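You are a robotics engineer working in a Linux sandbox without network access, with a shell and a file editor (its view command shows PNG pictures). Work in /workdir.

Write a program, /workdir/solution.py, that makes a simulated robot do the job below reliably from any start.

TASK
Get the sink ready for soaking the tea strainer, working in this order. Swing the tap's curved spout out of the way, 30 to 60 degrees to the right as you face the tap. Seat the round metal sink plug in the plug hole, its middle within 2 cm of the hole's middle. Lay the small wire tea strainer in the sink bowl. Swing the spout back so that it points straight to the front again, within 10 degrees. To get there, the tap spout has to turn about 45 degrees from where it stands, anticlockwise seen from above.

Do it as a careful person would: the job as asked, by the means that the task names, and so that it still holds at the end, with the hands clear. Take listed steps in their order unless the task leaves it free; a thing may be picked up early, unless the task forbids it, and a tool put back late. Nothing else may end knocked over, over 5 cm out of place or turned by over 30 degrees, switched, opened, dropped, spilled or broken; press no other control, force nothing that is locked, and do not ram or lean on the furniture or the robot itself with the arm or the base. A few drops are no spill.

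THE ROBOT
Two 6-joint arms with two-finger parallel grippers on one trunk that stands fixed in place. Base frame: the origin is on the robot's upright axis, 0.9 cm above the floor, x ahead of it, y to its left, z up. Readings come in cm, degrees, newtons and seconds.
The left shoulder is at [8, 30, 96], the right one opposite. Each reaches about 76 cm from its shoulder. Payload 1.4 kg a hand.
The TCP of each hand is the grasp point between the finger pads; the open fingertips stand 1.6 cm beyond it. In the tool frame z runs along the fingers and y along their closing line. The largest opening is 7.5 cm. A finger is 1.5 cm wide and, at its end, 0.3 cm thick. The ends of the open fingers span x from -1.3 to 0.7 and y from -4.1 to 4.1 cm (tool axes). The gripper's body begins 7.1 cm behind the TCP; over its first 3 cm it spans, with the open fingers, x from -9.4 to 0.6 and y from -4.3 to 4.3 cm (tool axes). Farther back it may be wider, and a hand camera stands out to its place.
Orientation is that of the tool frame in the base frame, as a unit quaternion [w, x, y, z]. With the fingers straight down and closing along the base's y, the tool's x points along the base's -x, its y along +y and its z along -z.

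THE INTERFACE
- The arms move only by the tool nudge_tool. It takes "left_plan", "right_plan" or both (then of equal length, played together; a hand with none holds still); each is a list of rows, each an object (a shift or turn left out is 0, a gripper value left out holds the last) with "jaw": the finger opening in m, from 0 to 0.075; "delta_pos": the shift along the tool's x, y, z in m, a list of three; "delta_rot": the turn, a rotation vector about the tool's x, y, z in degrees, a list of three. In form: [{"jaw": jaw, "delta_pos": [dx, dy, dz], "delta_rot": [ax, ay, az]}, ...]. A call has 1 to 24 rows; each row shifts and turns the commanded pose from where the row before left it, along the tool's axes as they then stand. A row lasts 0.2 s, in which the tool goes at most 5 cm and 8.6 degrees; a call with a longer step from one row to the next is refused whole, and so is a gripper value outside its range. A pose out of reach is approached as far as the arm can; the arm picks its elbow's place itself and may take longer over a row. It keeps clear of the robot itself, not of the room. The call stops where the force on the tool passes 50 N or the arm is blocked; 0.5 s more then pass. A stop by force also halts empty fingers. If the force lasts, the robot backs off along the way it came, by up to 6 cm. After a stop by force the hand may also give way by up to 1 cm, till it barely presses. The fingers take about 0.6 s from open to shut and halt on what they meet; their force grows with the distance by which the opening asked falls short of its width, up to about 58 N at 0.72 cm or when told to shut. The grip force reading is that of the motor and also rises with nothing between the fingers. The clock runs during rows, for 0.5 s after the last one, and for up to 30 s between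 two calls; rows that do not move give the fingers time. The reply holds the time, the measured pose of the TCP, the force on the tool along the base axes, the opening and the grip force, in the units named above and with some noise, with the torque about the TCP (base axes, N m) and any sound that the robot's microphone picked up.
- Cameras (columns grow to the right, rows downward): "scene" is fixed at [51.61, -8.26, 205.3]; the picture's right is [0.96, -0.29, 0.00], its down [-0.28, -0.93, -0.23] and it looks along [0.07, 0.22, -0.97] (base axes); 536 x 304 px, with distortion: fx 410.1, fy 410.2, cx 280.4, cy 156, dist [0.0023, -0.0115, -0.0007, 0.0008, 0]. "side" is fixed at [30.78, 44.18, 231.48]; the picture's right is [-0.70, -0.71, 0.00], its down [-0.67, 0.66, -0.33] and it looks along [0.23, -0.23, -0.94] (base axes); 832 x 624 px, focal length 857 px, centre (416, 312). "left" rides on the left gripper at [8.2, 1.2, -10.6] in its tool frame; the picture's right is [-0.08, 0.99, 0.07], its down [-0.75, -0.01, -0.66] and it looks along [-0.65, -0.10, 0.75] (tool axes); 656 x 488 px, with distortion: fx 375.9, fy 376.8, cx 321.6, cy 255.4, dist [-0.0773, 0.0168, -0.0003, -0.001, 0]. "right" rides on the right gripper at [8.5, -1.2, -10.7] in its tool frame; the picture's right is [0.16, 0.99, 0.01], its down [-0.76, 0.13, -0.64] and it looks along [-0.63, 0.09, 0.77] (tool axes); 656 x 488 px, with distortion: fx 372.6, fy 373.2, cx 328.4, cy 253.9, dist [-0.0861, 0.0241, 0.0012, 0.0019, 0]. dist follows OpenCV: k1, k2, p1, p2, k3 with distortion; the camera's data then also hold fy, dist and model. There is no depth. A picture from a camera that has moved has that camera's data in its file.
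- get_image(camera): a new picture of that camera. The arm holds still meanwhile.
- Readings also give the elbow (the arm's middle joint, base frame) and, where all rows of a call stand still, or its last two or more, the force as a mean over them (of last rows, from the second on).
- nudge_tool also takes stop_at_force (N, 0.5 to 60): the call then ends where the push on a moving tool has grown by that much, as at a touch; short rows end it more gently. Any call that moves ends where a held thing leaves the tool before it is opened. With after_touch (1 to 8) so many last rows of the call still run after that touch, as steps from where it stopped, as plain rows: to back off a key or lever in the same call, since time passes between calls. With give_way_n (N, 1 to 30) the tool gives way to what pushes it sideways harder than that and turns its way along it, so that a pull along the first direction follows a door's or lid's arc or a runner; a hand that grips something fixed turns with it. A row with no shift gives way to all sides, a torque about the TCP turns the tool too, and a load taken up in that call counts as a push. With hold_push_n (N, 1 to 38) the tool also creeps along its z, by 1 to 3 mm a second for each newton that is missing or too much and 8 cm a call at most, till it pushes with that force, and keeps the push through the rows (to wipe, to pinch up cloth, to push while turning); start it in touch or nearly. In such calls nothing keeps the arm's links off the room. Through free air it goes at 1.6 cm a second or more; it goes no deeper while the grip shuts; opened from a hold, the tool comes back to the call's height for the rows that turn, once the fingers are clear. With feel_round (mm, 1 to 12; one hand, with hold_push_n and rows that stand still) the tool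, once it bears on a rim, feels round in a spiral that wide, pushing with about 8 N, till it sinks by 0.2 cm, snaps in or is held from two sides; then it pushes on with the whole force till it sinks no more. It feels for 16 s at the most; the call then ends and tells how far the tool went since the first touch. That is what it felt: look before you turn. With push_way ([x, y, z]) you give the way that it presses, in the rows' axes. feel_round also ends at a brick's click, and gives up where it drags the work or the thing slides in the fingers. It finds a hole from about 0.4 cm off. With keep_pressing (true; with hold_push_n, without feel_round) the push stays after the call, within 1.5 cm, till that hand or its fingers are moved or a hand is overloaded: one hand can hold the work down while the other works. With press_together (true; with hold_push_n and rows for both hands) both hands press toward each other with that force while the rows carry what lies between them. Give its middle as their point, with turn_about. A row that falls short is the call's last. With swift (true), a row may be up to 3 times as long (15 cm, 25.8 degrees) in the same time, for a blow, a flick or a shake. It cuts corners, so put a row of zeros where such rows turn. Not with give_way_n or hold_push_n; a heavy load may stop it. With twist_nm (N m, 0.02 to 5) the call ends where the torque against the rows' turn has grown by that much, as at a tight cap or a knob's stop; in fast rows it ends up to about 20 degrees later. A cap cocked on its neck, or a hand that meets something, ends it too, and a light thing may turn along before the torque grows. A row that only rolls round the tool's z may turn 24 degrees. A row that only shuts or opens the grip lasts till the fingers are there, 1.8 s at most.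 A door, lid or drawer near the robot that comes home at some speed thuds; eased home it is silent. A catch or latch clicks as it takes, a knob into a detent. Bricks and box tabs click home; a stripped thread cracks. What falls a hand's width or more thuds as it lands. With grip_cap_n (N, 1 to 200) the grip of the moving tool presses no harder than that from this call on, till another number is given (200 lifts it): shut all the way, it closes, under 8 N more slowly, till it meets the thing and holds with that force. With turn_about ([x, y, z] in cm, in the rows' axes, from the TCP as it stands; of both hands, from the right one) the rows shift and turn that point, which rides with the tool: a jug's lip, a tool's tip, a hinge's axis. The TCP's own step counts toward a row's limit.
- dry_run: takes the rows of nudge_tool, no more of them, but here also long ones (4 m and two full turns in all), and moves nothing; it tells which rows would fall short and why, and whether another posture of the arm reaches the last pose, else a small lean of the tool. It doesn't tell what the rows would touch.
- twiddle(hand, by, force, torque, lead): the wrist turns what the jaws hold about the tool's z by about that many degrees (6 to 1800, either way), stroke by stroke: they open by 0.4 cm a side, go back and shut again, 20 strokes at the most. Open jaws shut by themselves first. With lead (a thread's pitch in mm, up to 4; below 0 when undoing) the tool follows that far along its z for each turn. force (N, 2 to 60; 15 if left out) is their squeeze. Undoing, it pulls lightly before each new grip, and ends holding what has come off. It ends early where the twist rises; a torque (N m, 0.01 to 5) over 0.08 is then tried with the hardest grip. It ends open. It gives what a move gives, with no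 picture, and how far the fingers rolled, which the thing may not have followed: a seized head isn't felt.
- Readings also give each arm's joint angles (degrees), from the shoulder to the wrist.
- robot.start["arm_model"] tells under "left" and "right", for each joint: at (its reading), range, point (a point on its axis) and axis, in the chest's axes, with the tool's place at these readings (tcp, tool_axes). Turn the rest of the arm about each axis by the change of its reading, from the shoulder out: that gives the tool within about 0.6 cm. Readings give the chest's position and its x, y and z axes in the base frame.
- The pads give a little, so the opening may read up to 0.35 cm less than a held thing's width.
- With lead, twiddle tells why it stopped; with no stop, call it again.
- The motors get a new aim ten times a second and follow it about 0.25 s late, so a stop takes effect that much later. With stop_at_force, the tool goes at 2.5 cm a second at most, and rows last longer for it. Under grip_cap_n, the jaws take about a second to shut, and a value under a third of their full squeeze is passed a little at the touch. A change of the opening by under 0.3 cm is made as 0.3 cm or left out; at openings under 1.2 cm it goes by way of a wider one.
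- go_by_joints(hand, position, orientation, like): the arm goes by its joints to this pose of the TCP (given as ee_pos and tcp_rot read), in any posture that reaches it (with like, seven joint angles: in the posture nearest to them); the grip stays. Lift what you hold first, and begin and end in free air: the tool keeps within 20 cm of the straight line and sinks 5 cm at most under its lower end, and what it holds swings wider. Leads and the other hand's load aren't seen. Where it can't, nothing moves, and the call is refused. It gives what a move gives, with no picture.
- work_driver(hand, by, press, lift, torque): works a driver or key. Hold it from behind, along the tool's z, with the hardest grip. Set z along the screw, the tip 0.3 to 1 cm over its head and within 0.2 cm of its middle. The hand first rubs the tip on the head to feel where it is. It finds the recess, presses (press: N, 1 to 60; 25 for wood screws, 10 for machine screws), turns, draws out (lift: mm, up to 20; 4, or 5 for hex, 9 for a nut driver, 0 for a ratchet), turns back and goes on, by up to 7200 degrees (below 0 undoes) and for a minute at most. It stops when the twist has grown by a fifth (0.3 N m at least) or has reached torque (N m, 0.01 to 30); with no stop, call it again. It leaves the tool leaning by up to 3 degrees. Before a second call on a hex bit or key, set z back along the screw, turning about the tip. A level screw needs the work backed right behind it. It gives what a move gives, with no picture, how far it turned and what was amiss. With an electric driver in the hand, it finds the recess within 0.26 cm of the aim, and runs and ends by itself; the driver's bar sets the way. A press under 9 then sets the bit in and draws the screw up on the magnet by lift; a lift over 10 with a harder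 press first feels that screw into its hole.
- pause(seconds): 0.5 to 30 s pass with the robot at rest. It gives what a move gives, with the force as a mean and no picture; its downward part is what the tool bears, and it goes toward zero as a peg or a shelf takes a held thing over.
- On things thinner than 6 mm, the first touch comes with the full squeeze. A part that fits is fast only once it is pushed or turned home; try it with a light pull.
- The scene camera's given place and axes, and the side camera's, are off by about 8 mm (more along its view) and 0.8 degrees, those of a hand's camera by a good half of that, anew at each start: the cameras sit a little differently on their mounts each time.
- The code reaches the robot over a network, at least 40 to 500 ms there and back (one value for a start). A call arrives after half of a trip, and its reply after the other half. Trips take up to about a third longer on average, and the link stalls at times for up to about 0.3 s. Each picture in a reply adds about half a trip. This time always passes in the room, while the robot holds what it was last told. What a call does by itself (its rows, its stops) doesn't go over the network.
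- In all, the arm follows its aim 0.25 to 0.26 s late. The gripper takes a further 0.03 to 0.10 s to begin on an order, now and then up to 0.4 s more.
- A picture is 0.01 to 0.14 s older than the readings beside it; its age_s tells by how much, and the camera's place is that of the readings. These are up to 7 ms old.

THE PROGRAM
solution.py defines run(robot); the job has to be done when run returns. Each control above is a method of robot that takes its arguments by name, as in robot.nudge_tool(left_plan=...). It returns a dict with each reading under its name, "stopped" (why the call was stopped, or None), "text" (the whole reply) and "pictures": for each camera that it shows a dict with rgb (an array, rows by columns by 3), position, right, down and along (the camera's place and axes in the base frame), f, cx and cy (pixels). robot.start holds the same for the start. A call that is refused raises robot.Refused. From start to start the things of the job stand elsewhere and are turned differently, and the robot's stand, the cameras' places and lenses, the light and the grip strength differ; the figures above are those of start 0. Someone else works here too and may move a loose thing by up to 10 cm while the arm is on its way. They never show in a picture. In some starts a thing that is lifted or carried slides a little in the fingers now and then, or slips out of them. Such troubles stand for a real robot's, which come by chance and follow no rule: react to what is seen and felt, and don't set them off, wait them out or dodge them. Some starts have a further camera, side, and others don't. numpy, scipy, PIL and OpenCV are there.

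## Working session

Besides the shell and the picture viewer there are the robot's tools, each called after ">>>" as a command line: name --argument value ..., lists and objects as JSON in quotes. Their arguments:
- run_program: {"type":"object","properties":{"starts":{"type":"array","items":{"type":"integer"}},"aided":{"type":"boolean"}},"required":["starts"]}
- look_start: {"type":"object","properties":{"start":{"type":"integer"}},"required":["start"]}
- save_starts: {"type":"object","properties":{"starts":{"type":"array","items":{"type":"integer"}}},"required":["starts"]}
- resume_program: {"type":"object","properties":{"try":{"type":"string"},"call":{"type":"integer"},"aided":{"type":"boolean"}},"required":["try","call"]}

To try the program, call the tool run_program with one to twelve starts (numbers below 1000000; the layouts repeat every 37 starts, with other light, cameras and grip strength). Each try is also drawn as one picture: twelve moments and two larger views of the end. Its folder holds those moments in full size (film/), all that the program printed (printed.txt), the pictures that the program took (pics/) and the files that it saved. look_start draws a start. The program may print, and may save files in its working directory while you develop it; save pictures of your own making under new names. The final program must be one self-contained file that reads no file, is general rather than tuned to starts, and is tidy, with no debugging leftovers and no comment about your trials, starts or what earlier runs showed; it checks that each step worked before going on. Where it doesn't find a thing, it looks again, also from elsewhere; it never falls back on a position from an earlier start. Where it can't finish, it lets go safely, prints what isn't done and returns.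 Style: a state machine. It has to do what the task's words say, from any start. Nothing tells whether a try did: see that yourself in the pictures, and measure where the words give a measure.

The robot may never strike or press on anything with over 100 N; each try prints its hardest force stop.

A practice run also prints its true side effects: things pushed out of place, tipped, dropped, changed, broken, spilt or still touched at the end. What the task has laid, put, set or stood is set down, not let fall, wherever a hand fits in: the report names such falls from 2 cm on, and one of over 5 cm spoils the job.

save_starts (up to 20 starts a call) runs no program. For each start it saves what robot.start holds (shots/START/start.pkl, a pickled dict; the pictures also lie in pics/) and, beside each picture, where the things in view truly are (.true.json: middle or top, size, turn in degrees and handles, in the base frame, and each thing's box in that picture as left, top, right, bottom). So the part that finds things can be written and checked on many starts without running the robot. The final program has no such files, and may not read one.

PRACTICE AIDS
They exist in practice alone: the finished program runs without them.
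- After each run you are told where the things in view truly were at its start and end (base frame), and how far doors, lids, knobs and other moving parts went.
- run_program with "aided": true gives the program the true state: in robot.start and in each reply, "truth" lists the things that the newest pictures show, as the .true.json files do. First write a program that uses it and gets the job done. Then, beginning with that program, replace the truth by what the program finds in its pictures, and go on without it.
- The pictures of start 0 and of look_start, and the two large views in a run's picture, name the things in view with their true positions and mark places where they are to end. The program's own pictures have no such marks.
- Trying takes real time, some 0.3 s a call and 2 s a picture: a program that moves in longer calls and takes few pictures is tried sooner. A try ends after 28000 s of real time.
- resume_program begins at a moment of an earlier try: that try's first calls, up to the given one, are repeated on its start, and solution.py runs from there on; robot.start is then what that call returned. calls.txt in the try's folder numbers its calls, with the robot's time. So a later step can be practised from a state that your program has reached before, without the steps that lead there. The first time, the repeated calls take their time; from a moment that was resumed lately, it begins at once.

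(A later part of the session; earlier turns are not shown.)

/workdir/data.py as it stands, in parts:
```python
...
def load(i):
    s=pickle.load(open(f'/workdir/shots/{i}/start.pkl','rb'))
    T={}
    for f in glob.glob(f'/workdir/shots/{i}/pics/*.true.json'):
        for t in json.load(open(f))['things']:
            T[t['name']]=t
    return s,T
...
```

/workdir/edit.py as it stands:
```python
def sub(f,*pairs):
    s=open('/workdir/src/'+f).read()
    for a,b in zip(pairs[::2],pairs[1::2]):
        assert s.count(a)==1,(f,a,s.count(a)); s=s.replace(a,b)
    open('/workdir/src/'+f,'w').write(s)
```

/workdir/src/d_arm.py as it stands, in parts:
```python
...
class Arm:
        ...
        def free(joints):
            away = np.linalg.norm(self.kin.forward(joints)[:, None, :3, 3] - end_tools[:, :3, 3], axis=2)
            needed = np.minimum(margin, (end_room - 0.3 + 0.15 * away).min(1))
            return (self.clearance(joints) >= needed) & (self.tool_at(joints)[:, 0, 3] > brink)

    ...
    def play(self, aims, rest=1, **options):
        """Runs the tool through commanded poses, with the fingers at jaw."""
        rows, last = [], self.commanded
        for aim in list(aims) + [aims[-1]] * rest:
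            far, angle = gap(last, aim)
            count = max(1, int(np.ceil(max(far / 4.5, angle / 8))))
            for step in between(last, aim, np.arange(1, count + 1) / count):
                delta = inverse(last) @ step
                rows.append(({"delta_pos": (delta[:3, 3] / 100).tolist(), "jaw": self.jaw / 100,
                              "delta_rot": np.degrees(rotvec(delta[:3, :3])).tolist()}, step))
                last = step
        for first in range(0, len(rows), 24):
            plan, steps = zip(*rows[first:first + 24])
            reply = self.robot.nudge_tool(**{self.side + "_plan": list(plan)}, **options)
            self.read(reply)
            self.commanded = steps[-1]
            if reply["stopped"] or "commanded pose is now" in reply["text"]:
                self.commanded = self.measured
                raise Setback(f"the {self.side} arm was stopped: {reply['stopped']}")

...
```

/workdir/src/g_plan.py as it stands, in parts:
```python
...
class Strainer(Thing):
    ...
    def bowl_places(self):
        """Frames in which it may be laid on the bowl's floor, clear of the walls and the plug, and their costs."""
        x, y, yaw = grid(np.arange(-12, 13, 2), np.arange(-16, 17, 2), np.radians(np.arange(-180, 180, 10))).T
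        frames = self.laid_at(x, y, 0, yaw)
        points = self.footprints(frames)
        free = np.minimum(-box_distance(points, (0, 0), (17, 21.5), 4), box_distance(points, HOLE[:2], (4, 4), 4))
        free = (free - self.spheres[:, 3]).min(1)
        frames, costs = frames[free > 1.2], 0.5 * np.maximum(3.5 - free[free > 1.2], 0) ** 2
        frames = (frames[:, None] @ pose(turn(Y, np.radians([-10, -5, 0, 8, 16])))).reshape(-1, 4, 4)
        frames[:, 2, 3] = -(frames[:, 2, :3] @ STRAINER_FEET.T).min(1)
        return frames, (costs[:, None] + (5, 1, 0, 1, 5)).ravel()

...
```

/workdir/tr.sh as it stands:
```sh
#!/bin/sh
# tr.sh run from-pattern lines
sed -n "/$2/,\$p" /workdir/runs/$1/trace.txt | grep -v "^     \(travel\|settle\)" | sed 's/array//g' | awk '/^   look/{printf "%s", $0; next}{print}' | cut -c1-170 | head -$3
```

```bash
cd /workdir; python chk.py 032; ./tr.sh 032_start2022 "test drop" 90 | grep "look\|set_jaw\|plan r\|STATE" | cut -c1-150 | tail -18;  ./tr.sh 032_start2003 "STATE take_str" 12
```

```text
2003 KAApTSpstL!L!L!LstLscBB sink 0.89(1) 1.16(1) look>=0.47 cl 1.5 A set_jaw F 15 T settle w 2.2 1.98 1.75 7.05 0.0 6.99 0.0 1.75 2.22
     plug 81 73 69 64 50; str 60 61 25(33.8) 33(57.3) 32(48.6) 32(60.8) 24(2.3) 55 72 65; fit 59 67; spout 53 56 48 45; L:travel:stopped in row 1 (left hand): the held thing left the tool; the comman
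2009 KAApTS!SpT!pTSpstL!L!L!LstLscBB sink 0.92(1) 1.07(1) look>=0.38 cl 2.0 L release F 14 s travel w 2.18 1.92 1.92 1.73 6.98 0.0 7.01 0.0 7.01 0.0 1.7 2.27
     plug 73 84 66 70 33 57 55 52 57; str 74 82 46 51 59 60; fit 53(1.1) 54; spout 31 63 60 49; S:travel:stopped in row 9 (left hand): the held thing left the tool; the comman
2013 KAApTSpstLstL!L!L!LstLscBB sink 0.84(3) 1.15(1) look>=0.49 cl 1.7 T settle F 12 t settle w 2.25 2.07 1.71 2.97 1.74 6.99 0.0 6.99 0.0 6.99 0.0 0.63 2.28
     plug 77 76 73 54 63; str 74 74 83 78 79; fit 50 57 42; spout 37 60 60 32;
2019 KAApTSpstL!L!L!LstLscBB sink 1.22(1) 1.04(1) look>=0.46 cl 2.0 B set_jaw F 16 t settle w 2.2 2.0 1.73 7.0 0.0 6.95 0.0 7.0 0.0 1.73 2.25
     plug 69 59 70 53 50 56; str 75 77 53 45; fit 62 26(0.8); spout 24 46 42 44;
2022 KAApTSpstL!L!L!LstLscBB sink 1.27(1) 1.01(1) look>=0.51 cl 0.9 A release F 14 s travel w 2.15 2.0 1.74 6.99 0.0 7.03 0.0 6.99 0.0 0.59 2.18
     plug 72 79 88 69 71; str 62 74 61 59; fit 68 53; spout 66 42 46 48;
2026 KAApTSpstLstL!L!L!LstLscBB sink 0.91(1) 1.30(2) look>=0.32 cl 1.8 T set_jaw F 10 B settle w 2.26 2.87 1.91 1.71 1.74 7.05 0.0 7.02 0.0 7.02 0.0 1.71 2.26
     plug 83 65 86 61 46; str 68 79 83 62 58; fit 67 59 47; spout 27 40 47 27;
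STATE lay_strainer
STATE find_strainer
   look 11 0.60 [ 0.6 -0.1 13.8] y128 p4 l-31   FOUND str 0.61 (([-5.3, -6.7,  2.8]), -34, 1) truth (([-5.3, -6.7,  2.8]), -33, 3)
STATE take_strainer
   plan right 4.0 [ -3.7 -11.6   3.7] y136 p1 l-2 0.5
   look 12 0.54 [ -3.7 -11.5  11. ] y136 p1 l-2   FOUND fit 0.53 (([-5.4, -6.7,  2.7]), -34, 1) truth (([-5.3, -6.7,  2.8]), -33, 3)
     set_jaw r t197 [ -3.4 -11.5   3.6] y137 p-0 l-4 lag [-0.7  0.3 -0.8] F [1. 1. 3.] w 0.59 27.2 cl2.0 
STATE lay_strainer
   look 13 0.51 [ -4.1 -12.4   6.2] y140 p0 l-0     glide r t207 [ -3.9 -12.3   3.8] y140 p-0 l-0 lag [-0.6  0.  -0.7] F [2. 0. 3.] w 0.59 27.6 cl2.4 
STATE find_strainer
   look 14 0.72 [-7.3 -6.2 20.8] y93 p-4 l-28   FOUND str 0.59 (([-6.9, -8.5,  2.8]), -26, 1) truth (([-6.7, -8.3,  2.8]), -24, 3)
STATE check_plug
   look 15 0.53 [-2.6 -1.3 16.9] y75 p17 l-34   FOUND plug 0.71 [3.2 0.  0. ] truth (([3. , 0.1, 0.1]), 0)
STATE swing_back
   look 16 0.87 [ -6.9 -16.6  49.2] y125 p-18 l-61   FOUND spout 0.46 45.0 truth 44.6
     set_jaw r t248 [ 10.5 -12.9  40.5] y45 p90 l-0 lag [-0.1  0.1  0.2] F [-2.  2.  0.] w 2.18 17.0 cl1.5 
STATE swing_back
   look 17 0.93 [-17.6  -7.1  44.8] y8 p51 l6   FOUND spout 0.48 1.0 truth 1.1
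STATE take_strainer
   plan left 1.1 [-12.2 -36.4  20. ] y13 p25 l0 1.7222466558409857
   plan right inf
   look 10 0.69 [-13.1 -36.3  26.6] y13 p25 l-0   FOUND fit 0.59 (([-13.2, -36.8,  19.8]), -168, 1) truth (([-13.2, -36.6,  19.8]), -168, 0)
     set_jaw l t120 [-12.  -36.4  19.7] y12 p25 l0 lag [-0.1  0.1 -0.1] F [ 4. -0.  1.] w 1.75 28.9 cl4.9 
STATE lay_strainer
     glide l t122 [-12.1 -36.4  21.9] y12 p25 l0 lag [0.1 0.2 0. ] F [-6. -1. -3.] w 1.81 0.0 cl6.7 
Setback in lay_strainer: the left arm was stopped: stopped in row 1 (left hand): the held thing left the tool; the commanded pose is now the measured one
STATE lay_strainer
     glide l t126 [-12.1 -36.3  24.2] y12 p25 l0 lag [ 0.1 -0.  -0.2] F [-6.  0. -2.] w 0.0 15.2 cl8.7 
     set_jaw l t137 [-3.5 -5.4 13. ] y105 p-72 l-46 lag [ 0.  -0.  -0.3] F [ 1. -2.  0.] w 7.05 0.1 cl2.6 
     set_jaw l t141 [-3.6 -5.4 12.8] y105 p-73 l-46 lag [ 0.   0.  -0.1] F [ 0. -4.  1.] w 0.0 22.9 cl2.5 
```

```bash
cd /workdir; for s in 2003 2009 2013 2019 2022 2026; do echo $s; tac runs/032_start$s/trace.txt | sed '/test drop/q' | tac | sed '/check_plug/q' | grep "FOUND fit\|FOUND str\|plan [lr][a-z]* [0-9]" | tail -4 | sed 's/array//g' | cut -c1-110; done; ./tr.sh 032_start2026 "STATE take_plug" 12;  ./tr.sh 032_start2013 "STATE take_str" 24 | tail -9; grep -B6 -A4 "w 2.87" runs/032_start2026/trace.txt | cut -c1-130;  grep -B6 -A2 -m1 "w 2.97" runs/032_start2013/trace.txt | cut -c1-130
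```

```text
2003
   FOUND str 0.72 (([-12.5, -36.5,  20. ]), -168, 1) truth (([-12.3, -36.3,  19.8]), -168, 3)
   plan left 1.0 [-11.3 -36.3  19.7] y12 p25 l0 1.7254042484541452
   FOUND fit 0.67 (([-12.1, -36.3,  19.7]), -168, 1) truth (([-12.3, -36.3,  19.8]), -168, 3)
   FOUND str 0.65 (([  2.4, -11.7,   2.8]), 160, 1) truth (([  2.3, -11.7,   2.8]), -200, 3)
2009
   plan left 2.4 [-0.4  2.   2.4] y48 p40 l0 1.7333418535591776
   plan right 5.9 [-2.6 -3.8  3.2] y48 p51 l2 0.5
   FOUND fit 0.54 (([-1.6,  1. ,  2.5]), -143, 1) truth (([-1.4,  1.1,  2.7]), -143, 3)
   FOUND str 0.60 (([-8.4,  3.5,  2.9]), 71, 1) truth (([-8.3,  3.6,  2.7]), 70, 3)
2013
   FOUND str 0.78 (([-6.5, -9.2,  2.7]), 27, 1) truth (([-6.4, -9.2,  2.8]), 27, 3)
   plan left 2.7 [-5.  -5.3  3.3] y57 p-2 l-15 0.5
   FOUND fit 0.42 (([-6.6, -9.4,  2.6]), 27, 1) truth (([-6.4, -9.2,  2.8]), 27, 3)
   FOUND str 0.79 (([-5.5,  3.9,  2.6]), 72, 1) truth (([-5.5,  4.1,  2.8]), 72, 3)
2019
   FOUND str 0.53 (([-1.9,  6.3,  0. ]), -119, -1) truth (([-2.1,  6.2,  0.7]), -120, 166)
   plan left 1.1 [-1.3  7.4  1.4] y61 p30 l0 1.779980108274626
   FOUND fit 0.26 (([-1.5,  6.7, -0. ]), -119, -1) truth (([-2.1,  6.2,  0.7]), -120, 166)
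   FOUND str 0.45 (([ -2. , -11.2,   0.1]), 139, -1) truth (([ -2.3, -11. ,   0.7]), 139, 166)
2022
   FOUND str 0.61 (([-5.3, -6.7,  2.8]), -34, 1) truth (([-5.3, -6.7,  2.8]), -33, 3)
   plan right 4.0 [ -3.7 -11.6   3.7] y136 p1 l-2 0.5
   FOUND fit 0.53 (([-5.4, -6.7,  2.7]), -34, 1) truth (([-5.3, -6.7,  2.8]), -33, 3)
   FOUND str 0.59 (([-6.9, -8.5,  2.8]), -26, 1) truth (([-6.7, -8.3,  2.8]), -24, 3)
2026
   FOUND str 0.62 (([ 3.2, -7. ,  2.8]), -157, 1) truth (([ 3.2, -7.2,  2.8]), -157, 3)
   plan left 3.2 [ 4.3 -6.6  2.5] y3 p45 l0 1.7257806027268814
   FOUND fit 0.47 (([ 3.1, -7.1,  2.5]), -157, 1) truth (([ 3.2, -7.2,  2.8]), -157, 3)
   FOUND str 0.58 (([ 2.8, 11.3,  2.8]), 170, 1) truth (([ 2.7, 11.5,  2.8]), 171, 3)
STATE take_plug
   plan left 6.0 [9.  7.4 2.4] y-15 p50 l13 2.0
   plan right inf
   look 5 0.78 [7.  8.  9.2] y-14 p50 l14   FOUND plug 0.86 [9.3 7.2 0. ] truth (([9.3, 7.3, 0.1]), 0)
     set_jaw l t74 [8.7 7.3 2.9] y-15 p49 l13 lag [-0.1  0.1 -0.7] F [-0.  0.  1.] w 2.87 0.1 cl2.7 
     set_jaw l t78 [9.6 7.2 2.7] y-14 p52 l14 lag [-1.   0.2 -1.9] F [ 6. -1.  0.] w 1.91 28.9 cl1.8 
STATE seat_plug
     glide l t80 [8.7 7.2 4.1] y-15 p49 l13 lag [0.7 0.1 2. ] F [ 0.  0. -3.] w 1.91 28.8 cl4.0 
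   look 6 0.65 [2.3 0.4 3.7] y-62 p49 l12     glide l t96 [3.1 0.1 2.6] y-63 p51 l13 lag [-0.1  0.3 -0.5] F [-4. -0.  1.] w 1.91 29.1 cl1.9 
     release l t98 [3.2 0.2 2.6] y-62 p51 l14 lag [-0.2  0.2 -0.5] F [ 6.  0. -0.] w 4.12 0.0 cl2.0 
     release l t100 [1.7 1.4 7.4] y-63 p50 l13 lag [0.5 0.  1.5] F [-0.  0. -2.] w 4.12 0.1 cl3.8 
STATE find_plug
   look 14 0.86 [-21.6 -29.5  27. ] y-45 p35 l-0   FOUND fit 0.57 (([-20.1, -31.5,  20. ]), -45, 1) truth (([-19.9, -31.8,  19.8]), -45, 3)
     set_jaw l t203 [-20.8 -30.8  20.2] y-45 p35 l-0 lag [ 0.  -0.1  0.4] F [ 1. -1.  0.] w 2.97 0.0 cl5.5 
     set_jaw l t209 [-21.  -30.6  19.7] y-45 p35 l-0 lag [ 0.2 -0.2  1. ] F [ 2. -2. -0.] w 1.74 28.8 cl5.1 
STATE lay_strainer
     glide l t211 [-20.9 -30.7  22.7] y-45 p36 l-0 lag [ 0.  -0.1 -0.3] F [-5.  6. -3.] w 1.74 27.8 cl7.9 
     set_jaw l t222 [-6.4 -4.9 15.6] y83 p-63 l-50 lag [-0.1 -0.1 -0.3] F [-6. -1.  1.] w 6.99 0.0 cl4.9 
     set_jaw l t226 [-6.4 -4.9 15.7] y83 p-63 l-50 lag [-0.2 -0.1 -0.4] F [-1. -0.  1.] w 0.0 35.4 cl4.9 
Setback in lay_strainer: test drop
STATE lay_strainer
     settle l t65 [7.8 6.9 4.8] y-15 p49 l13 lag [ 0.1 -0.2 -0.5] F [-6.  1.  2.] w 4.18 0.0 cl4.7 
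     settle l t66 [8.1 6.8 5.1] y-15 p50 l13 lag [ 0.  -0.3 -0.4] F [-5.  1.  0.] w 4.18 0.0 cl4.9 
     settle l t68 [9.1 7.1 2.7] y-14 p51 l13 lag [-0.1  0.  -0.7] F [-2.  0.  1.] w 4.18 0.1 cl2.3 
     settle l t70 [9.3 7.1 2.6] y-15 p51 l13 lag [-0.9  0.2 -1.8] F [ 4. -1.  0.] w 4.18 0.1 cl2.1 
     settle l t71 [8.7 7.2 2.7] y-15 p49 l13 lag [-0.3  0.2 -0.3] F [-1.  0.  0.] w 4.15 0.1 cl2.6 
     settle l t72 [8.9 7.3 3.1] y-15 p50 l13 lag [-0.2  0.1 -1. ] F [ 0. -1.  1.] w 4.18 0.0 cl3.0 
     set_jaw l t74 [8.7 7.3 2.9] y-15 p49 l13 lag [-0.1  0.1 -0.7] F [-0.  0.  1.] w 2.87 0.1 cl2.7 
     settle l t76 [9.  7.3 2.5] y-15 p50 l13 lag [-0.4  0.1 -1.6] F [-2.  0.  3.] w 2.87 0.2 cl2.3 
     set_jaw l t78 [9.6 7.2 2.7] y-14 p52 l14 lag [-1.   0.2 -1.9] F [ 6. -1.  0.] w 1.91 28.9 cl1.8 
STATE seat_plug
     glide l t80 [8.7 7.2 4.1] y-15 p49 l13 lag [0.7 0.1 2. ] F [ 0.  0. -3.] w 1.91 28.8 cl4.0 
     travel l t88 [2.3 0.5 3.7] y-62 p49 l12 lag [ 0.4 -0.2  1.3] F [ 8.  0. -2.] w 1.91 28.9 cl3.6 
     settle l t195 [-21.3 -30.4  23.8] y-45 p36 l-0 lag [-0.1 -0.2 -0.3] F [ 1. -1.  0.] w 4.14 0.1 cl8.4 
     settle l t196 [-21.7 -29.9  21.9] y-45 p34 l0 lag [ 0.  -0.2 -0.4] F [ 3. -3.  3.] w 4.14 0.0 cl7.7 
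     settle l t198 [-21.2 -30.5  19.1] y-44 p34 l0 lag [ 0.1 -0.1 -0.8] F [ 0. -1.  1.] w 4.14 0.0 cl4.7 
     settle l t199 [-21.1 -30.6  19.3] y-44 p35 l-0 lag [ 0.2 -0.2 -0.3] F [-5.  5. -2.] w 4.14 0.1 cl4.8 
     settle l t200 [-21.  -30.7  19.3] y-45 p35 l0 lag [ 0.2 -0.2  0.5] F [ 2. -2.  1.] w 4.14 0.1 cl4.8 
     settle l t202 [-20.8 -30.8  20.3] y-45 p35 l0 lag [ 0.1 -0.1  0.3] F [ 2. -2.  0.] w 4.14 0.0 cl5.6 
     set_jaw l t203 [-20.8 -30.8  20.2] y-45 p35 l-0 lag [ 0.  -0.1  0.4] F [ 1. -1.  0.] w 2.97 0.0 cl5.5 
     settle l t205 [-21.1 -30.6  19.3] y-45 p35 l0 lag [ 0.1 -0.   0.5] F [ 4. -5.  2.] w 2.97 0.1 cl4.8 
     settle l t206 [-21.1 -30.5  19.3] y-45 p34 l0 lag [ 0.2 -0.1  0.8] F [-5.  6. -4.] w 2.97 0.1 cl4.8 
```

```bash
cd /workdir && python - <<'EOF'
from edit import sub
sub('d_arm.py','''            self.commanded = steps[-1]
''','''            self.commanded = steps[-1]
            if "left the tool" in reply["text"]:
                self.load = self.load[:0]
''')
sub('g_plan.py','''        """Frames in which it may be laid on the bowl's floor, clear of the walls and the plug, and their costs."""
''','''        """New frames in which it may be laid on the bowl's floor, clear of the walls and the plug, and their costs."""
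''','''        frames, costs = frames[free > 1.2], 0.5 * np.maximum(3.5 - free[free > 1.2], 0) ** 2
''','''        away = np.linalg.norm((frames - self.frame) @ (-5, 0, 0, 1), axis=1)
        costs = 0.5 * np.maximum(3.5 - free, 0) ** 2 + np.maximum(9 - away, 0)
        frames, costs = frames[free > 1.2], costs[free > 1.2]
''')
EOF
./build.sh x_dev && echo built
```

```text
built
```

>>> run_program --starts '[2112,2445,2482,2091,2128,2076,2079,2107,2111,2097]' --aided true

```text
start 2112: the program ran to its end; ended at 237 s after 82 calls; force stops 0; side effects: none; picture: runs/033_start2112/film.png
truly, at the start (base frame, cm): tap spout middle [75.1, -56.3, 117.6], turned to 0.0 degrees (shut 0.0, open 60.0); plug middle [79.6, -33.9, 74.7], turned 170.0 degrees; kitchen sink plug hole top [66.7, -46.6, 73.4], turned -139.0 degrees; tea strainer middle [32.2, -72.9, 92.7], turned -98.0 degrees; sink bowl inside top [64.8, -44.4, 73.4], turned -139.0 degrees; sponge middle [16.8, -68.8, 92.0]; dish brush middle [10.2, -81.0, 92.4], turned -55.0 degrees; washing-up liquid bottle middle [35.2, -88.0, 100.3], turned 172.0 degrees; bottle cap middle [35.2, -88.0, 109.7], turned 172.0 degrees
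truly, at the end (base frame, cm): tap spout middle [72.4, -61.6, 117.6], turned to 45.0 degrees (shut 0.0, open 60.0); plug middle [81.3, -35.4, 74.7], turned 170.0 degrees; kitchen sink plug hole top [66.7, -46.6, 73.4], turned -139.0 degrees; tea strainer middle [32.2, -72.9, 92.7], turned -98.0 degrees; sink bowl inside top [64.8, -44.4, 73.4], turned -139.0 degrees
truly, parts that move: tap spout turns from 0 (shut) to 60 (open) degrees: 0 at the start, -0.1 to 45 on the way, 45 at the end; tap lever turns from 0 (shut) to 40 (open) degrees: 0 at the start, 0 to 0 on the way, 0 at the end; left sink unit sink cupboard door turns from 0 (shut) to 94 (open) degrees: 0 at the start, 0 to 0 on the way, 0 at the end
Setback in drag_plug: no arm reaches the plug
Setback in drag_plug: no arm reaches the plug
Setback in drag_plug: no arm reaches the plug
Setback in drag_plug: no arm reaches the plug
Setback in drag_plug: no arm reaches the plug
Setback in drag_plug: no arm reaches the plug
Setback in drag_plug: no arm reaches the plug
Setback in drag_plug: no arm reaches the plug
Setback in drag_plug: no arm reaches the plug
Not done: seating the plug; laying the strainer in the bowl; swinging the spout back.

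start 2445: the program ran to its end; ended at 263 s after 97 calls; force stops 0; side effects: none; picture: runs/033_start2445/film.png
truly, at the start (base frame, cm): tap spout middle [75.1, -56.3, 117.6], turned to 0.0 degrees (shut 0.0, open 60.0); plug middle [79.6, -33.9, 74.7], turned 170.0 degrees; kitchen sink plug hole top [66.7, -46.6, 73.4], turned -139.0 degrees; tea strainer middle [32.2, -72.9, 92.7], turned -98.0 degrees; sink bowl inside top [64.8, -44.4, 73.4], turned -139.0 degrees; sponge middle [16.8, -68.8, 92.0]; dish brush middle [10.2, -81.0, 92.4], turned -55.0 degrees; washing-up liquid bottle middle [35.2, -88.0, 100.3], turned 172.0 degrees; bottle cap middle [35.2, -88.0, 109.7], turned 172.0 degrees
truly, at the end (base frame, cm): tap spout middle [74.9, -56.4, 117.6], turned to 1.9 degrees (shut 0.0, open 60.0); plug middle [66.1, -47.1, 74.7], turned -163.0 degrees; kitchen sink plug hole top [66.7, -46.6, 73.4], turned -139.0 degrees; tea strainer middle [57.4, -39.5, 75.8], turned 41.0 degrees; sink bowl inside top [64.8, -44.4, 73.4], turned -139.0 degrees
truly, parts that move: tap spout turns from 0 (shut) to 60 (open) degrees: 0 at the start, -0.7 to 44.7 on the way, 1.9 at the end; tap lever turns from 0 (shut) to 40 (open) degrees: 0 at the start, 0 to 0 on the way, 0 at the end; left sink unit sink cupboard door turns from 0 (shut) to 94 (open) degrees: 0 at the start, 0 to 0 on the way, 0 at the end; right sink unit sink cupboard door turns from 0 (shut) to 94 (open) degrees: 0 at the start, 0 to 0 on the way, 0 at the end
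Done.

start 2482: the program ran to its end; ended at 229 s after 94 calls; force stops 0; side effects: none; picture: runs/033_start2482/film.png
truly, at the start (base frame, cm): tap spout middle [75.1, -56.3, 117.6], turned to 0.0 degrees (shut 0.0, open 60.0); plug middle [79.6, -33.9, 74.7], turned 170.0 degrees; kitchen sink plug hole top [66.7, -46.6, 73.4], turned -139.0 degrees; tea strainer middle [32.2, -72.9, 92.7], turned -98.0 degrees; sink bowl inside top [64.8, -44.4, 73.4], turned -139.0 degrees; sponge middle [16.8, -68.8, 92.0]; washing-up liquid bottle middle [35.2, -88.0, 100.3], turned 172.0 degrees; bottle cap middle [35.2, -88.0, 109.7], turned 172.0 degrees
truly, at the end (base frame, cm): tap spout middle [74.9, -56.4, 117.6], turned to 1.6 degrees (shut 0.0, open 60.0); plug middle [66.1, -47.0, 74.7], turned -159.0 degrees; kitchen sink plug hole top [66.7, -46.6, 73.4], turned -139.0 degrees; tea strainer middle [53.3, -39.9, 75.8], turned 31.0 degrees; sink bowl inside top [64.8, -44.4, 73.4], turned -139.0 degrees
truly, parts that move: tap spout turns from 0 (shut) to 60 (open) degrees: 0 at the start, 0 to 44.7 on the way, 1.6 at the end; tap lever turns from 0 (shut) to 40 (open) degrees: 0 at the start, 0 to 0 on the way, 0 at the end; left sink unit sink cupboard door turns from 0 (shut) to 94 (open) degrees: 0 at the start, 0 to 0 on the way, 0 at the end; right sink unit sink cupboard door turns from 0 (shut) to 94 (open) degrees: 0 at the start, 0 to 0 on the way, 0 at the end
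Done.

start 2091: the program ran to its end; ended at 205 s after 83 calls; force stops 0; side effects: none; picture: runs/033_start2091/film.png
truly, at the start (base frame, cm): tap spout middle [58.4, 72.8, 118.8], turned to 0.0 degrees (shut 0.0, open 60.0); plug middle [40.7, 63.3, 75.9], turned -155.0 degrees; kitchen sink plug hole top [48.5, 64.8, 74.6], turned -51.0 degrees; tea strainer middle [72.0, 31.8, 93.9], turned -53.0 degrees; sink bowl inside top [46.2, 62.9, 74.6], turned -51.0 degrees
truly, at the end (base frame, cm): tap spout middle [58.5, 72.6, 118.8], turned to 1.6 degrees (shut 0.0, open 60.0); plug middle [48.7, 64.8, 76.0], turned -155.0 degrees; kitchen sink plug hole top [48.5, 64.8, 74.6], turned -51.0 degrees; tea strainer middle [37.7, 74.5, 76.9], turned 15.0 degrees; sink bowl inside top [46.2, 62.9, 74.6], turned -51.0 degrees
truly, parts that move: tap spout turns from 0 (shut) to 60 (open) degrees: 0 at the start, 0 to 45.4 on the way, 1.6 at the end; tap lever turns from 0 (shut) to 40 (open) degrees: 0 at the start, 0 to 0 on the way, 0 at the end; left sink unit sink cupboard door turns from 0 (shut) to 94 (open) degrees: 0 at the start, 0 to 0 on the way, 0 at the end; top sink unit drawer slides from 0 (shut) to 475 (open) mm: 0 at the start, 0 to 0 on the way, 0 at the end; second sink unit drawer slides from 0 (shut) to 475 (open) mm: 0 at the start, 0 to 0 on the way, 0 at the end
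Done.

start 2128: the program ran to its end; ended at 240 s after 92 calls; force stops 0; side effects: none; picture: runs/033_start2128/film.png
truly, at the start (base frame, cm): tap spout middle [58.4, 72.8, 118.8], turned to 0.0 degrees (shut 0.0, open 60.0); plug middle [40.7, 63.3, 75.9], turned -155.0 degrees; kitchen sink plug hole top [48.5, 64.8, 74.6], turned -51.0 degrees; tea strainer middle [72.0, 31.8, 93.9], turned -53.0 degrees; sink bowl inside top [46.2, 62.9, 74.6], turned -51.0 degrees
truly, at the end (base frame, cm): tap spout middle [58.7, 72.4, 118.8], turned to 3.7 degrees (shut 0.0, open 60.0); plug middle [48.2, 64.7, 75.9], turned 62.0 degrees; kitchen sink plug hole top [48.5, 64.8, 74.6], turned -51.0 degrees; tea strainer middle [39.5, 70.9, 76.9], turned 66.0 degrees; sink bowl inside top [46.2, 62.9, 74.6], turned -51.0 degrees
truly, parts that move: tap spout turns from 0 (shut) to 60 (open) degrees: 0 at the start, 0 to 45.5 on the way, 3.7 at the end; tap lever turns from 0 (shut) to 40 (open) degrees: 0 at the start, 0 to 0 on the way, 0 at the end; top sink unit drawer slides from 0 (shut) to 475 (open) mm: 0 at the start, 0 to 0 on the way, 0 at the end; second sink unit drawer slides from 0 (shut) to 475 (open) mm: 0 at the start, 0 to 0 on the way, 0 at the end
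Setback in take_strainer: the strainer does not show where it was
Done.

start 2076: the program ran to its end; ended at 272 s after 94 calls; force stops 0; side effects: none; picture: runs/033_start2076/film.png
truly, at the start (base frame, cm): tap spout middle [81.1, 29.2, 118.2], turned to 0.0 degrees (shut 0.0, open 60.0); plug middle [73.5, 35.3, 75.3], turned -30.0 degrees; kitchen sink plug hole top [68.4, 28.2, 74.0], turned -85.0 degrees; tea strainer middle [68.1, -5.4, 93.3], turned 107.0 degrees; sink bowl inside top [65.5, 27.9, 74.0], turned -85.0 degrees; sponge middle [45.9, -19.7, 92.6]; dish brush middle [67.2, -34.1, 92.9], turned -3.0 degrees; tap lever middle [89.4, 24.0, 98.2], turned to 0.0 degrees (shut 0.0, open 40.0); top sink unit drawer middle [65.2, -50.4, 78.6], slid to 0.0 (shut 0.0, open 47.5); dish cloth middle [62.6, -60.7, 91.0], its own corners [[44.8, -47.4, 91.1], [49.2, -77.3, 91.1], [79.4, -73.4, 91.1], [74.9, -43.5, 91.1]], 100% lying open
truly, at the end (base frame, cm): tap spout middle [81.1, 29.2, 118.2], turned to 0.6 degrees (shut 0.0, open 60.0); plug middle [68.6, 28.0, 75.5], turned -72.0 degrees; kitchen sink plug hole top [68.4, 28.2, 74.0], turned -85.0 degrees; tea strainer middle [64.9, 39.3, 76.3], turned -160.0 degrees; sink bowl inside top [65.5, 27.9, 74.0], turned -85.0 degrees; sponge middle [45.9, -19.7, 92.6]; dish brush middle [67.2, -34.1, 92.9], turned -3.0 degrees; top sink unit drawer middle [65.2, -50.4, 78.6], slid to 0.0 (shut 0.0, open 47.5); dish cloth middle [62.6, -60.7, 91.0], its own corners [[44.8, -47.4, 91.1], [49.2, -77.3, 91.1], [79.4, -73.4, 91.1], [74.9, -43.5, 91.1]], 100% lying open
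truly, parts that move: tap spout turns from 0 (shut) to 60 (open) degrees: 0 at the start, -0.2 to 44.3 on the way, 0.6 at the end; tap lever turns from 0 (shut) to 40 (open) degrees: 0 at the start, 0 to 0 on the way, 0 at the end; top sink unit drawer slides from 0 (shut) to 475 (open) mm: 0 at the start, 0 to 0 on the way, 0 at the end; left sink unit sink cupboard door turns from 0 (shut) to 94 (open) degrees: 0 at the start, 0 to 0 on the way, 0 at the end
Setback in take_strainer: the fingers missed the strainer
Done.

start 2079: the program ran to its end; ended at 245 s after 82 calls; force stops 0; side effects: none; picture: runs/033_start2079/film.png
truly, at the start (base frame, cm): tap spout middle [62.6, 70.2, 117.8], turned to 0.0 degrees (shut 0.0, open 60.0); plug middle [56.4, 59.4, 74.9], turned 174.0 degrees; kitchen sink plug hole top [52.9, 62.0, 73.6], turned -50.0 degrees; tea strainer middle [72.6, 24.2, 93.0], turned 130.0 degrees; sink bowl inside top [50.6, 60.0, 73.6], turned -50.0 degrees; sponge middle [66.7, 13.7, 92.2]
truly, at the end (base frame, cm): tap spout middle [62.9, 69.8, 117.8], turned to 3.9 degrees (shut 0.0, open 60.0); plug middle [53.0, 62.2, 75.0], turned 150.0 degrees; kitchen sink plug hole top [52.9, 62.0, 73.6], turned -50.0 degrees; tea strainer middle [41.4, 64.4, 76.0], turned -97.0 degrees; sink bowl inside top [50.6, 60.0, 73.6], turned -50.0 degrees
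truly, parts that move: tap spout turns from 0 (shut) to 60 (open) degrees: 0 at the start, -1.2 to 44.8 on the way, 3.9 at the end; tap lever turns from 0 (shut) to 40 (open) degrees: 0 at the start, 0 to 0 on the way, 0 at the end; top sink unit drawer slides from 0 (shut) to 475 (open) mm: 0 at the start, 0 to 0 on the way, 0 at the end; left sink unit sink cupboard door turns from 0 (shut) to 94 (open) degrees: 0 at the start, 0 to 0 on the way, 0 at the end
Done.

start 2107: the program ran to its end; ended at 259 s after 91 calls; force stops 0; side effects: none; picture: runs/033_start2107/film.png
truly, at the start (base frame, cm): tap spout middle [77.7, 37.5, 118.8], turned to 0.0 degrees (shut 0.0, open 60.0); plug middle [49.2, 54.0, 75.9], turned 12.0 degrees; kitchen sink plug hole top [65.0, 37.7, 74.6], turned -91.0 degrees; tea strainer middle [65.0, 2.6, 93.9], turned 151.0 degrees; sink bowl inside top [62.0, 37.7, 74.6], turned -91.0 degrees; dish cloth middle [50.3, -50.1, 91.7], its own corners [[33.9, -35.1, 91.7], [35.3, -65.4, 91.7], [65.7, -64.5, 91.7], [64.3, -34.3, 91.7]], 100% lying open; top sink unit drawer middle [54.0, -40.2, 79.2], slid to 0.0 (shut 0.0, open 47.5); sponge middle [46.0, -9.8, 93.2]
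truly, at the end (base frame, cm): tap spout middle [77.8, 37.1, 118.8], turned to 2.8 degrees (shut 0.0, open 60.0); plug middle [65.0, 37.8, 75.9], turned -144.0 degrees; kitchen sink plug hole top [65.0, 37.7, 74.6], turned -91.0 degrees; tea strainer middle [60.7, 48.7, 77.0], turned -142.0 degrees; sink bowl inside top [62.0, 37.7, 74.6], turned -91.0 degrees; dish cloth middle [50.3, -50.1, 91.7], its own corners [[33.9, -35.1, 91.7], [35.3, -65.4, 91.7], [65.7, -64.5, 91.7], [64.3, -34.3, 91.7]], 100% lying open; top sink unit drawer middle [54.0, -40.2, 79.2], slid to 0.0 (shut 0.0, open 47.5); sponge middle [46.0, -9.8, 93.2]
truly, parts that move: tap spout turns from 0 (shut) to 60 (open) degrees: 0 at the start, -0.2 to 42.7 on the way, 2.8 at the end; top sink unit drawer slides from 0 (shut) to 475 (open) mm: 0 at the start, 0 to 0 on the way, 0 at the end; tap lever turns from 0 (shut) to 40 (open) degrees: 0 at the start, 0 to 0 on the way, 0 at the end; left sink unit sink cupboard door turns from 0 (shut) to 94 (open) degrees: 0 at the start, 0 to 0 on the way, 0 at the end
Setback in take_strainer: the strainer does not show where it was
Done.

start 2111: the program ran to its end; ended at 302 s after 125 calls; force stops 0; side effects: none; picture: runs/033_start2111/film.png
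truly, at the start (base frame, cm): tap spout middle [83.5, 25.3, 119.2], turned to 0.0 degrees (shut 0.0, open 60.0); plug middle [74.3, 26.3, 76.3], turned 71.0 degrees; kitchen sink plug hole top [70.8, 26.3, 75.0], turned -95.0 degrees; tea strainer middle [65.7, -11.3, 94.3], turned -34.0 degrees; sink bowl inside top [67.8, 26.6, 75.0], turned -95.0 degrees; dish cloth middle [50.1, -60.2, 92.1], its own corners [[34.8, -44.2, 92.1], [34.2, -74.4, 92.1], [64.5, -75.7, 92.1], [65.2, -45.4, 92.1]], 100% lying open; dish brush middle [52.0, -31.3, 94.0], turned 36.0 degrees; sponge middle [45.7, -17.5, 93.6]; top sink unit drawer middle [54.5, -50.6, 79.6], slid to 0.0 (shut 0.0, open 47.5)
truly, at the end (base frame, cm): tap spout middle [83.4, 25.0, 119.2], turned to 2.0 degrees (shut 0.0, open 60.0); plug middle [70.3, 26.3, 76.3], turned 81.0 degrees; kitchen sink plug hole top [70.8, 26.3, 75.0], turned -95.0 degrees; tea strainer middle [58.8, 33.2, 77.4], turned 75.0 degrees; sink bowl inside top [67.8, 26.6, 75.0], turned -95.0 degrees; sponge middle [45.7, -17.5, 93.6]; dish brush middle [52.0, -31.3, 94.0], turned 36.0 degrees
truly, parts that move: tap spout turns from 0 (shut) to 60 (open) degrees: 0 at the start, -0.6 to 47 on the way, 2 at the end; top sink unit drawer slides from 0 (shut) to 475 (open) mm: 0 at the start, 0 to 0 on the way, 0 at the end; tap lever turns from 0 (shut) to 40 (open) degrees: 0 at the start, 0 to 0 on the way, 0 at the end
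Setback in take_plug: the fingers missed the plug
Done.

start 2097: the program ran to its end; ended at 555 s after 185 calls; force stops 0; side effects: none; picture: runs/033_start2097/film.png
truly, at the start (base frame, cm): tap spout middle [77.0, 28.7, 119.2], turned to 0.0 degrees (shut 0.0, open 60.0); plug middle [62.5, 42.9, 76.3], turned 31.0 degrees; kitchen sink plug hole top [64.3, 28.1, 75.0], turned -87.0 degrees; tea strainer middle [67.3, -15.3, 94.3], turned -45.0 degrees; sink bowl inside top [61.3, 28.0, 75.0], turned -87.0 degrees; dish cloth middle [55.1, -60.4, 92.0], its own corners [[37.8, -46.5, 92.0], [41.1, -76.6, 92.1], [71.4, -73.8, 92.0], [68.1, -43.8, 92.0]], 100% lying open; sponge middle [50.1, -18.7, 93.6]; top sink unit drawer middle [58.1, -50.3, 79.6], slid to 0.0 (shut 0.0, open 47.5); dish brush middle [62.4, -33.6, 93.9], turned 19.0 degrees
truly, at the end (base frame, cm): tap spout middle [79.4, 23.4, 119.2], turned to 44.2 degrees (shut 0.0, open 60.0); plug middle [64.1, 27.9, 76.4], turned -96.0 degrees; kitchen sink plug hole top [64.3, 28.1, 75.0], turned -87.0 degrees; tea strainer middle [68.0, -8.7, 94.4], turned -53.0 degrees; sink bowl inside top [61.3, 28.0, 75.0], turned -87.0 degrees; sponge middle [50.1, -18.7, 93.6]
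truly, parts that move: tap spout turns from 0 (shut) to 60 (open) degrees: 0 at the start, -1.8 to 44.2 on the way, 44.2 at the end; top sink unit drawer slides from 0 (shut) to 475 (open) mm: 0 at the start, 0 to 0 on the way, 0 at the end; tap lever turns from 0 (shut) to 40 (open) degrees: 0 at the start, 0 to 0 on the way, 0 at the end; left sink unit sink cupboard door turns from 0 (shut) to 94 (open) degrees: 0 at the start, 0 to 0 on the way, 0 at the end
Setback in take_strainer: the strainer does not show where it was
Setback in take_strainer: the strainer does not show where it was
Setback in take_strainer: the fingers missed the strainer
Setback in take_strainer: the strainer does not show where it was
Setback in take_strainer: the fingers missed the strainer
Setback in take_strainer: the fingers missed the strainer
Setback in drag_strainer: the strainer does not show where it was
Setback in take_strainer: the strainer does not show where it was
Not done: laying the strainer in the bowl; swinging the spout back.
```

```bash
cd /workdir; python chk.py 033; ./tr.sh 033_start2097 "STATE take_str" 90 | grep "look\|set_jaw\|plan [a-z]* [0-9]" | sed 's/     release.*//; s/ lag \[[^]]*\]//; s/   */ /g' | cut -c1-150;  grep -A18 -m1 "STATE drag_plug" runs/033_start2112/trace.txt | sed -n '7,19p' | cut -c1-130
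```

```text
2076 KAApTSpst!stLscBB sink 0.87(1) 1.24(2) look>=0.48 cl 1.7 t settle F 16 t settle w 2.28 2.06 0.0 0.2 2.26
     plug 71 63 75 64 77; str 54 70 61 73; fit 35(1.0) 35(1.6); spout 31 54 50 53;
2079 KAApTSpstLscBB sink 1.08(2) 1.24(0) look>=0.47 cl 1.3 B release F 13 t travel w 2.17 2.01 0.72 2.28
     plug 82 75 84 73 61; str 55 68 78; fit 47; spout 26 45 43 26;
2091 KAApTSpstLscBB sink 0.87(1) 1.20(1) look>=0.00 cl 1.6 t settle F 15 t settle w 2.22 1.99 0.55 2.22
     plug 70 58 78 54 81; str 53 63 76; fit 28; spout 30 61 64 34;
2097 KAApTSpst!stdst!st!st!st!st!std!stdst! sink 1.05(3) 1.12(1) look>=0.00 cl -0.4 d settle F 18 t travel w 2.15 1.95 0.0 0.0 1.05 0.0 1.15 0.0 0.0 0.0 0.0
     plug 65 73 79 56; str 77 82 64 54 38(21.9) 47 53 39(0.8) 51 47 51 49 76 79 46; fit 16 79(0.7) 19 18 23 21 13 17(0.8) 28 20; spout 31 50;
2107 KAApTSpst!stLscBB sink 0.76(1) 1.20(1) look>=0.44 cl 0.6 B release F 20 A settle w 2.19 2.1 0.63 2.16
     plug 59 80 67 59 58; str 58 83 87 57; fit 17 42; spout 29 53 55 26(2.7);
2111 KAApT!pTSpstLstLscBB sink 1.12(1) 1.28(1) look>=0.41 cl 1.3 T settle F 18 B glide w 2.26 2.94 0.0 1.89 1.74 1.74 2.23
     plug 76 78 81 76 56 69 58 72; str 80 82 69 64; fit 65 52; spout 32 36 51 28;
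2112 KAApTDpTD!pTD!pTD!pTD!pTD!pTD!pTD!pTD!pTD! sink 0.98(2) 1.18(0) look>=0.69 cl -0.6 D settle F 17 p travel w 2.23 2.06 0.0
     plug 88 87 41 69 57 73 78 76 73 68 66 84; str ; fit ; spout 55 41; D:glide:the right forearm leant on something, up to 11 N
2128 KAApTSpst!stLscBB sink 1.05(1) 1.20(2) look>=0.00 cl 1.4 B release F 17 t settle w 2.23 2.0 0.5 2.23
     plug 86 77 89 60 58; str 64 77 75 78; fit 14 18; spout 31 28(3.7) 45 28(2.7);
2445 KAApTDpTSpstLscBB sink 0.98(2) 1.28(1) look>=0.40 cl 0.1 D set_jaw F 12 L settle w 2.25 2.16 2.06 1.87 1.74 2.21
     plug 79 71 67 71 62 54 70; str 62 79 65; fit 59; spout 49 24 34 48; D:settle:the right forearm leant on something, up to 6 N D:glide:the right forearm leant on something, up to 13 N
2482 KAApTDpTSpstLscBB sink 0.84(2) 1.14(1) look>=0.45 cl 0.0 D set_jaw F 17 D settle w 2.21 2.13 2.05 1.92 1.73 2.19
     plug 84 65 60 86 58 65 69; str 68 86 70; fit 59; spout 54 51 50 45; D:glide:the right forearm leant on something, up to 16 N
 plan right 12.9 [ 4.7 -48.9 20.5] y-48 p41 l24 0.5
 look 11 0.54 [ 3. -48.1 26.3] y-48 p40 l24 FOUND fit 0.16 (([ 4.1, -43.2, 19.2]), -50, 1) truth (([ 4. , -43.5, 19.7]), -48, 0)
 look 12 0.90 [ -1.7 -40.4 28.5] y-87 p-19 l30 FOUND str 0.64 (([ 11.1, -36.5, 19.5]), -44, 1) truth (([ 11.1, -36.8, 19.7]), -43, 3)
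 look 13 0.73 [ 10.7 -41. 25.8] y75 p31 l-55 FOUND fit 0.79 (([ 11.3, -36.1, 19.4]), -44, 1) truth (([ 11.1, -36.8, 19.7]), -43, 3)
 set_jaw r t176 [ 12.9 -39.6 20. ] y69 p34 l-56 F [8. 4. 2.] w 0.0 41.4 cl-0.2 
 set_jaw r t181 [ 12.7 -39.6 19.8] y70 p33 l-56 F [-9. -3. 0.] w 0.0 40.7 cl-0.1 
 look 14 0.95 [ -3.3 -40.2 33.7] y113 p-24 l-40 FOUND str 0.54 (([ 5.5, -37.5, 19.8]), -73, 0) truth (([ 5.6, -37.7, 19.8]), -61, 77)
 plan left 7.5 [ 7.8 -41. 23.6] y-46 p80 l62 0.5
 plan right 11.0 [ 6.9 -39.8 23. ] y-5 p55 l45 0.5
 look 15 0.00 [ 5.8 -39.5 28.9] y-46 p80 l62 FOUND fit 0.19 (([ 5.2, -37.7, 20. ]), -74, 0) truth (([ 5.6, -37.7, 19.8]), -61, 77)
 look 16 0.87 [ -1. -30.9 35.6] y-79 p27 l62 FOUND str 0.38 (([ 21.1, -53.2, 16.5]), 131, -1) truth (([ 5.6, -37.7, 19.8]), -61, 77)
 look 17 0.89 [-17.9 -43.5 46.2] y126 p-42 l-33 FOUND str 0.47 (([ 6.1, -37.4, 19.4]), -77, 1) truth (([ 5.6, -37.7, 19.8]), -61, 77)
 look 18 0.90 [ -3.6 -45. 34.2] y107 p-33 l-37 FOUND str 0.53 (([ 5.8, -37.6, 19.6]), -74, 0) truth (([ 5.6, -37.7, 19.8]), -61, 77)
 plan left 8.4 [ 8. -41.1 23.5] y-35 p92 l72 0.5
 plan right 11.1 [ 7.2 -39.9 22.8] y-7 p55 l43 0.5
 look 19 0.00 [ 5.9 -39.5 28.6] y-35 p91 l72 FOUND fit 0.18 (([ 5.4, -37.7, 19.5]), -74, 0) truth (([ 5.6, -37.7, 19.8]), -61, 77)
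 set_jaw l t284 [ 7.9 -41.1 24.6] y-29 p98 l72 F [ 7. -4. 2.] w 1.05 0.0 cl3.1 
 set_jaw l t293 [ 8. -41.2 24. ] y-29 p98 l73 F [ 1. -1. 0.] w 0.0 24.9 cl2.5 
 look 20 0.87 [ -3.5 -37.7 31.2] y-127 p-20 l66 FOUND str 0.39 (([ 3.1, -38.9, 19.7]), -73, 0) truth (([ 3.9, -38.9, 19.8]), -59, 77)
 look 21 0.88 [-16.3 -36.1 35.9] y-57 p-1 l30 FOUND str 0.51 (([ 4. , -38.7, 19.4]), -73, 0) truth (([ 3.9, -38.9, 19.8]), -59, 77)
 look 22 0.90 [ -4.8 -36.5 29.4] y-72 p-9 l34 FOUND str 0.47 (([ 4.1, -38.8, 19.3]), -72, 0) truth (([ 3.9, -38.9, 19.8]), -59, 77)
 plan left 8.2 [ 6.4 -42.2 23.2] y-44 p81 l62 0.5
 plan right 11.2 [ 5.7 -41.5 22.9] y-14 p51 l51 0.5
 look 23 0.00 [ 4.3 -40.7 28.8] y-44 p81 l61 FOUND fit 0.23 (([ 3.6, -39.4, 19.5]), -72, 0) truth (([ 3.9, -38.9, 19.8]), -59, 77)
 look 24 0.98 [ -3.9 -45.1 31.8] y93 p-10 l-38 FOUND str 0.51 (([ 4.2, -38.6, 19.4]), -72, 0) truth (([ 3.9, -38.9, 19.8]), -59, 77)
 plan left 8.3 [ 6.5 -41.9 23.3] y-42 p83 l61 0.5
 plan right 11.2 [ 5.8 -41.1 23. ] y-13 p52 l50 0.5
 look 25 0.00 [ 4.5 -40.2 28.3] y-43 p83 l60 FOUND fit 0.21 (([ 3.4, -39.3, 18.7]), -72, 0) truth (([ 3.9, -38.9, 19.8]), -59, 77)
 set_jaw l t395 [ 6.7 -42. 24.5] y-38 p88 l61 F [-1. 1. 3.] w 1.15 0.1 cl2.5 
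 set_jaw l t404 [ 6.7 -41.9 23.9] y-40 p86 l61 F [-5. 4. 3.] w 0.0 3.5 cl2.0 
 look 26 0.87 [ 1.8 -42.3 38.1] y77 p9 l-62 FOUND str 0.49 (([ 3.9, -40. , 19.8]), -74, 0) truth (([ 4. , -40.1, 19.8]), -61, 77)
 plan left 11.5 [ 6. -43.4 23.8] y-43 p84 l61 0.5
 plan right 11.2 [ 5.4 -42.6 23.4] y-14 p58 l50 0.5
 look 27 0.45 [ 3.3 -43.1 27.6] y-15 p56 l49 FOUND fit 0.13 (([ 4.1, -40. , 19.1]), -74, 0) truth (([ 4. , -40.1, 19.8]), -61, 77)
 set_jaw r t444 [ 5.7 -42.6 23.7] y-14 p59 l50 F [-5. -0. 0.] w 0.0 0.1 cl3.0 
 look 28 0.91 [ 2.8 -44.5 38. ] y96 p13 l-60 FOUND str 0.76 (([ 10.6, -36. , 19.7]), -38, 1) truth (([ 10.7, -36.3, 19.7]), -37, 3)
 look 29 0.52 [ 10.3 -39.2 26. ] y-56 p31 l55 FOUND fit 0.17 (([ 10.4, -35.6, 19. ]), -38, 1) truth (([ 10.7, -36.3, 19.7]), -37, 3)
 look 30 0.90 [ 1.4 -40.4 25.4] y112 p-27 l-47 FOUND str 0.79 (([ 10.8, -35.9, 19.5]), -37, 1) truth (([ 10.7, -36.3, 19.7]), -37, 3)
   FOUND plug 0.41 [ 2.1 17.8  0. ] truth (array([ 1.8, 18.1, -0.1]), 0)
   drag right 33.3 [ 1.7 16.8  2.6] y94 p53 l-44
     travel r t61 [ 0.6 14.9  8.6] y94 p53 l-44 lag [-0.  -0.2 -0.4] F [-14.   2.   3.] w 3.28 0.0 cl3.1 
     settle r t63 [ 0.3 16.   4.6] y94 p53 l-44 lag [ 0.1  0.1 -0.5] F [-4.  1.  3.] w 3.28 0.0 cl0.6 
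     settle r t65 [ 2.  17.   3.4] y93 p54 l-45 lag [-0.4  0.1 -1.3] F [-5.  2.  3.] w 3.25 0.1 cl0.3 
     settle r t66 [ 2.  17.1  3.4] y93 p54 l-45 lag [-0.9  0.2 -2. ] F [-2.  1.  2.] w 3.25 0.0 cl-0.0 
     settle r t67 [ 1.8 17.   3.4] y94 p53 l-44 lag [-0.5  0.2 -1. ] F [-0. -1.  1.] w 3.25 0.1 cl-0.3 
     settle r t68 [ 2.  17.1  3.9] y93 p54 l-45 lag [0.2 0.1 0.8] F [-0.  0. -1.] w 3.28 0.0 cl0.6 
     set_jaw r t71 [ 2.1 17.2  4.4] y93 p55 l-45 lag [0.1 0.1 0.2] F [-3.  0.  0.] w 2.06 0.1 cl0.9 
     settle r t72 [ 2.  17.1  3.3] y93 p54 l-44 lag [-0.6  0.2 -1.3] F [-2.  1.  1.] w 2.06 0.1 cl-0.6 
     settle r t73 [ 2.  17.1  3.4] y93 p54 l-45 lag [0.1 0.1 0.9] F [ 1.  0. -1.] w 2.06 0.2 cl0.2 
     settle r t75 [ 1.8 17.   3.3] y93 p54 l-45 lag [-0.4  0.2 -0.1] F [ 5. -1. -2.] w 2.06 0.4 cl0.3 
     settle r t76 [ 1.8 16.8  3.3] y94 p52 l-44 lag [-0.8  0.2 -2.1] F [-6.  0.  4.] w 2.06 0.1 cl0.5 
```

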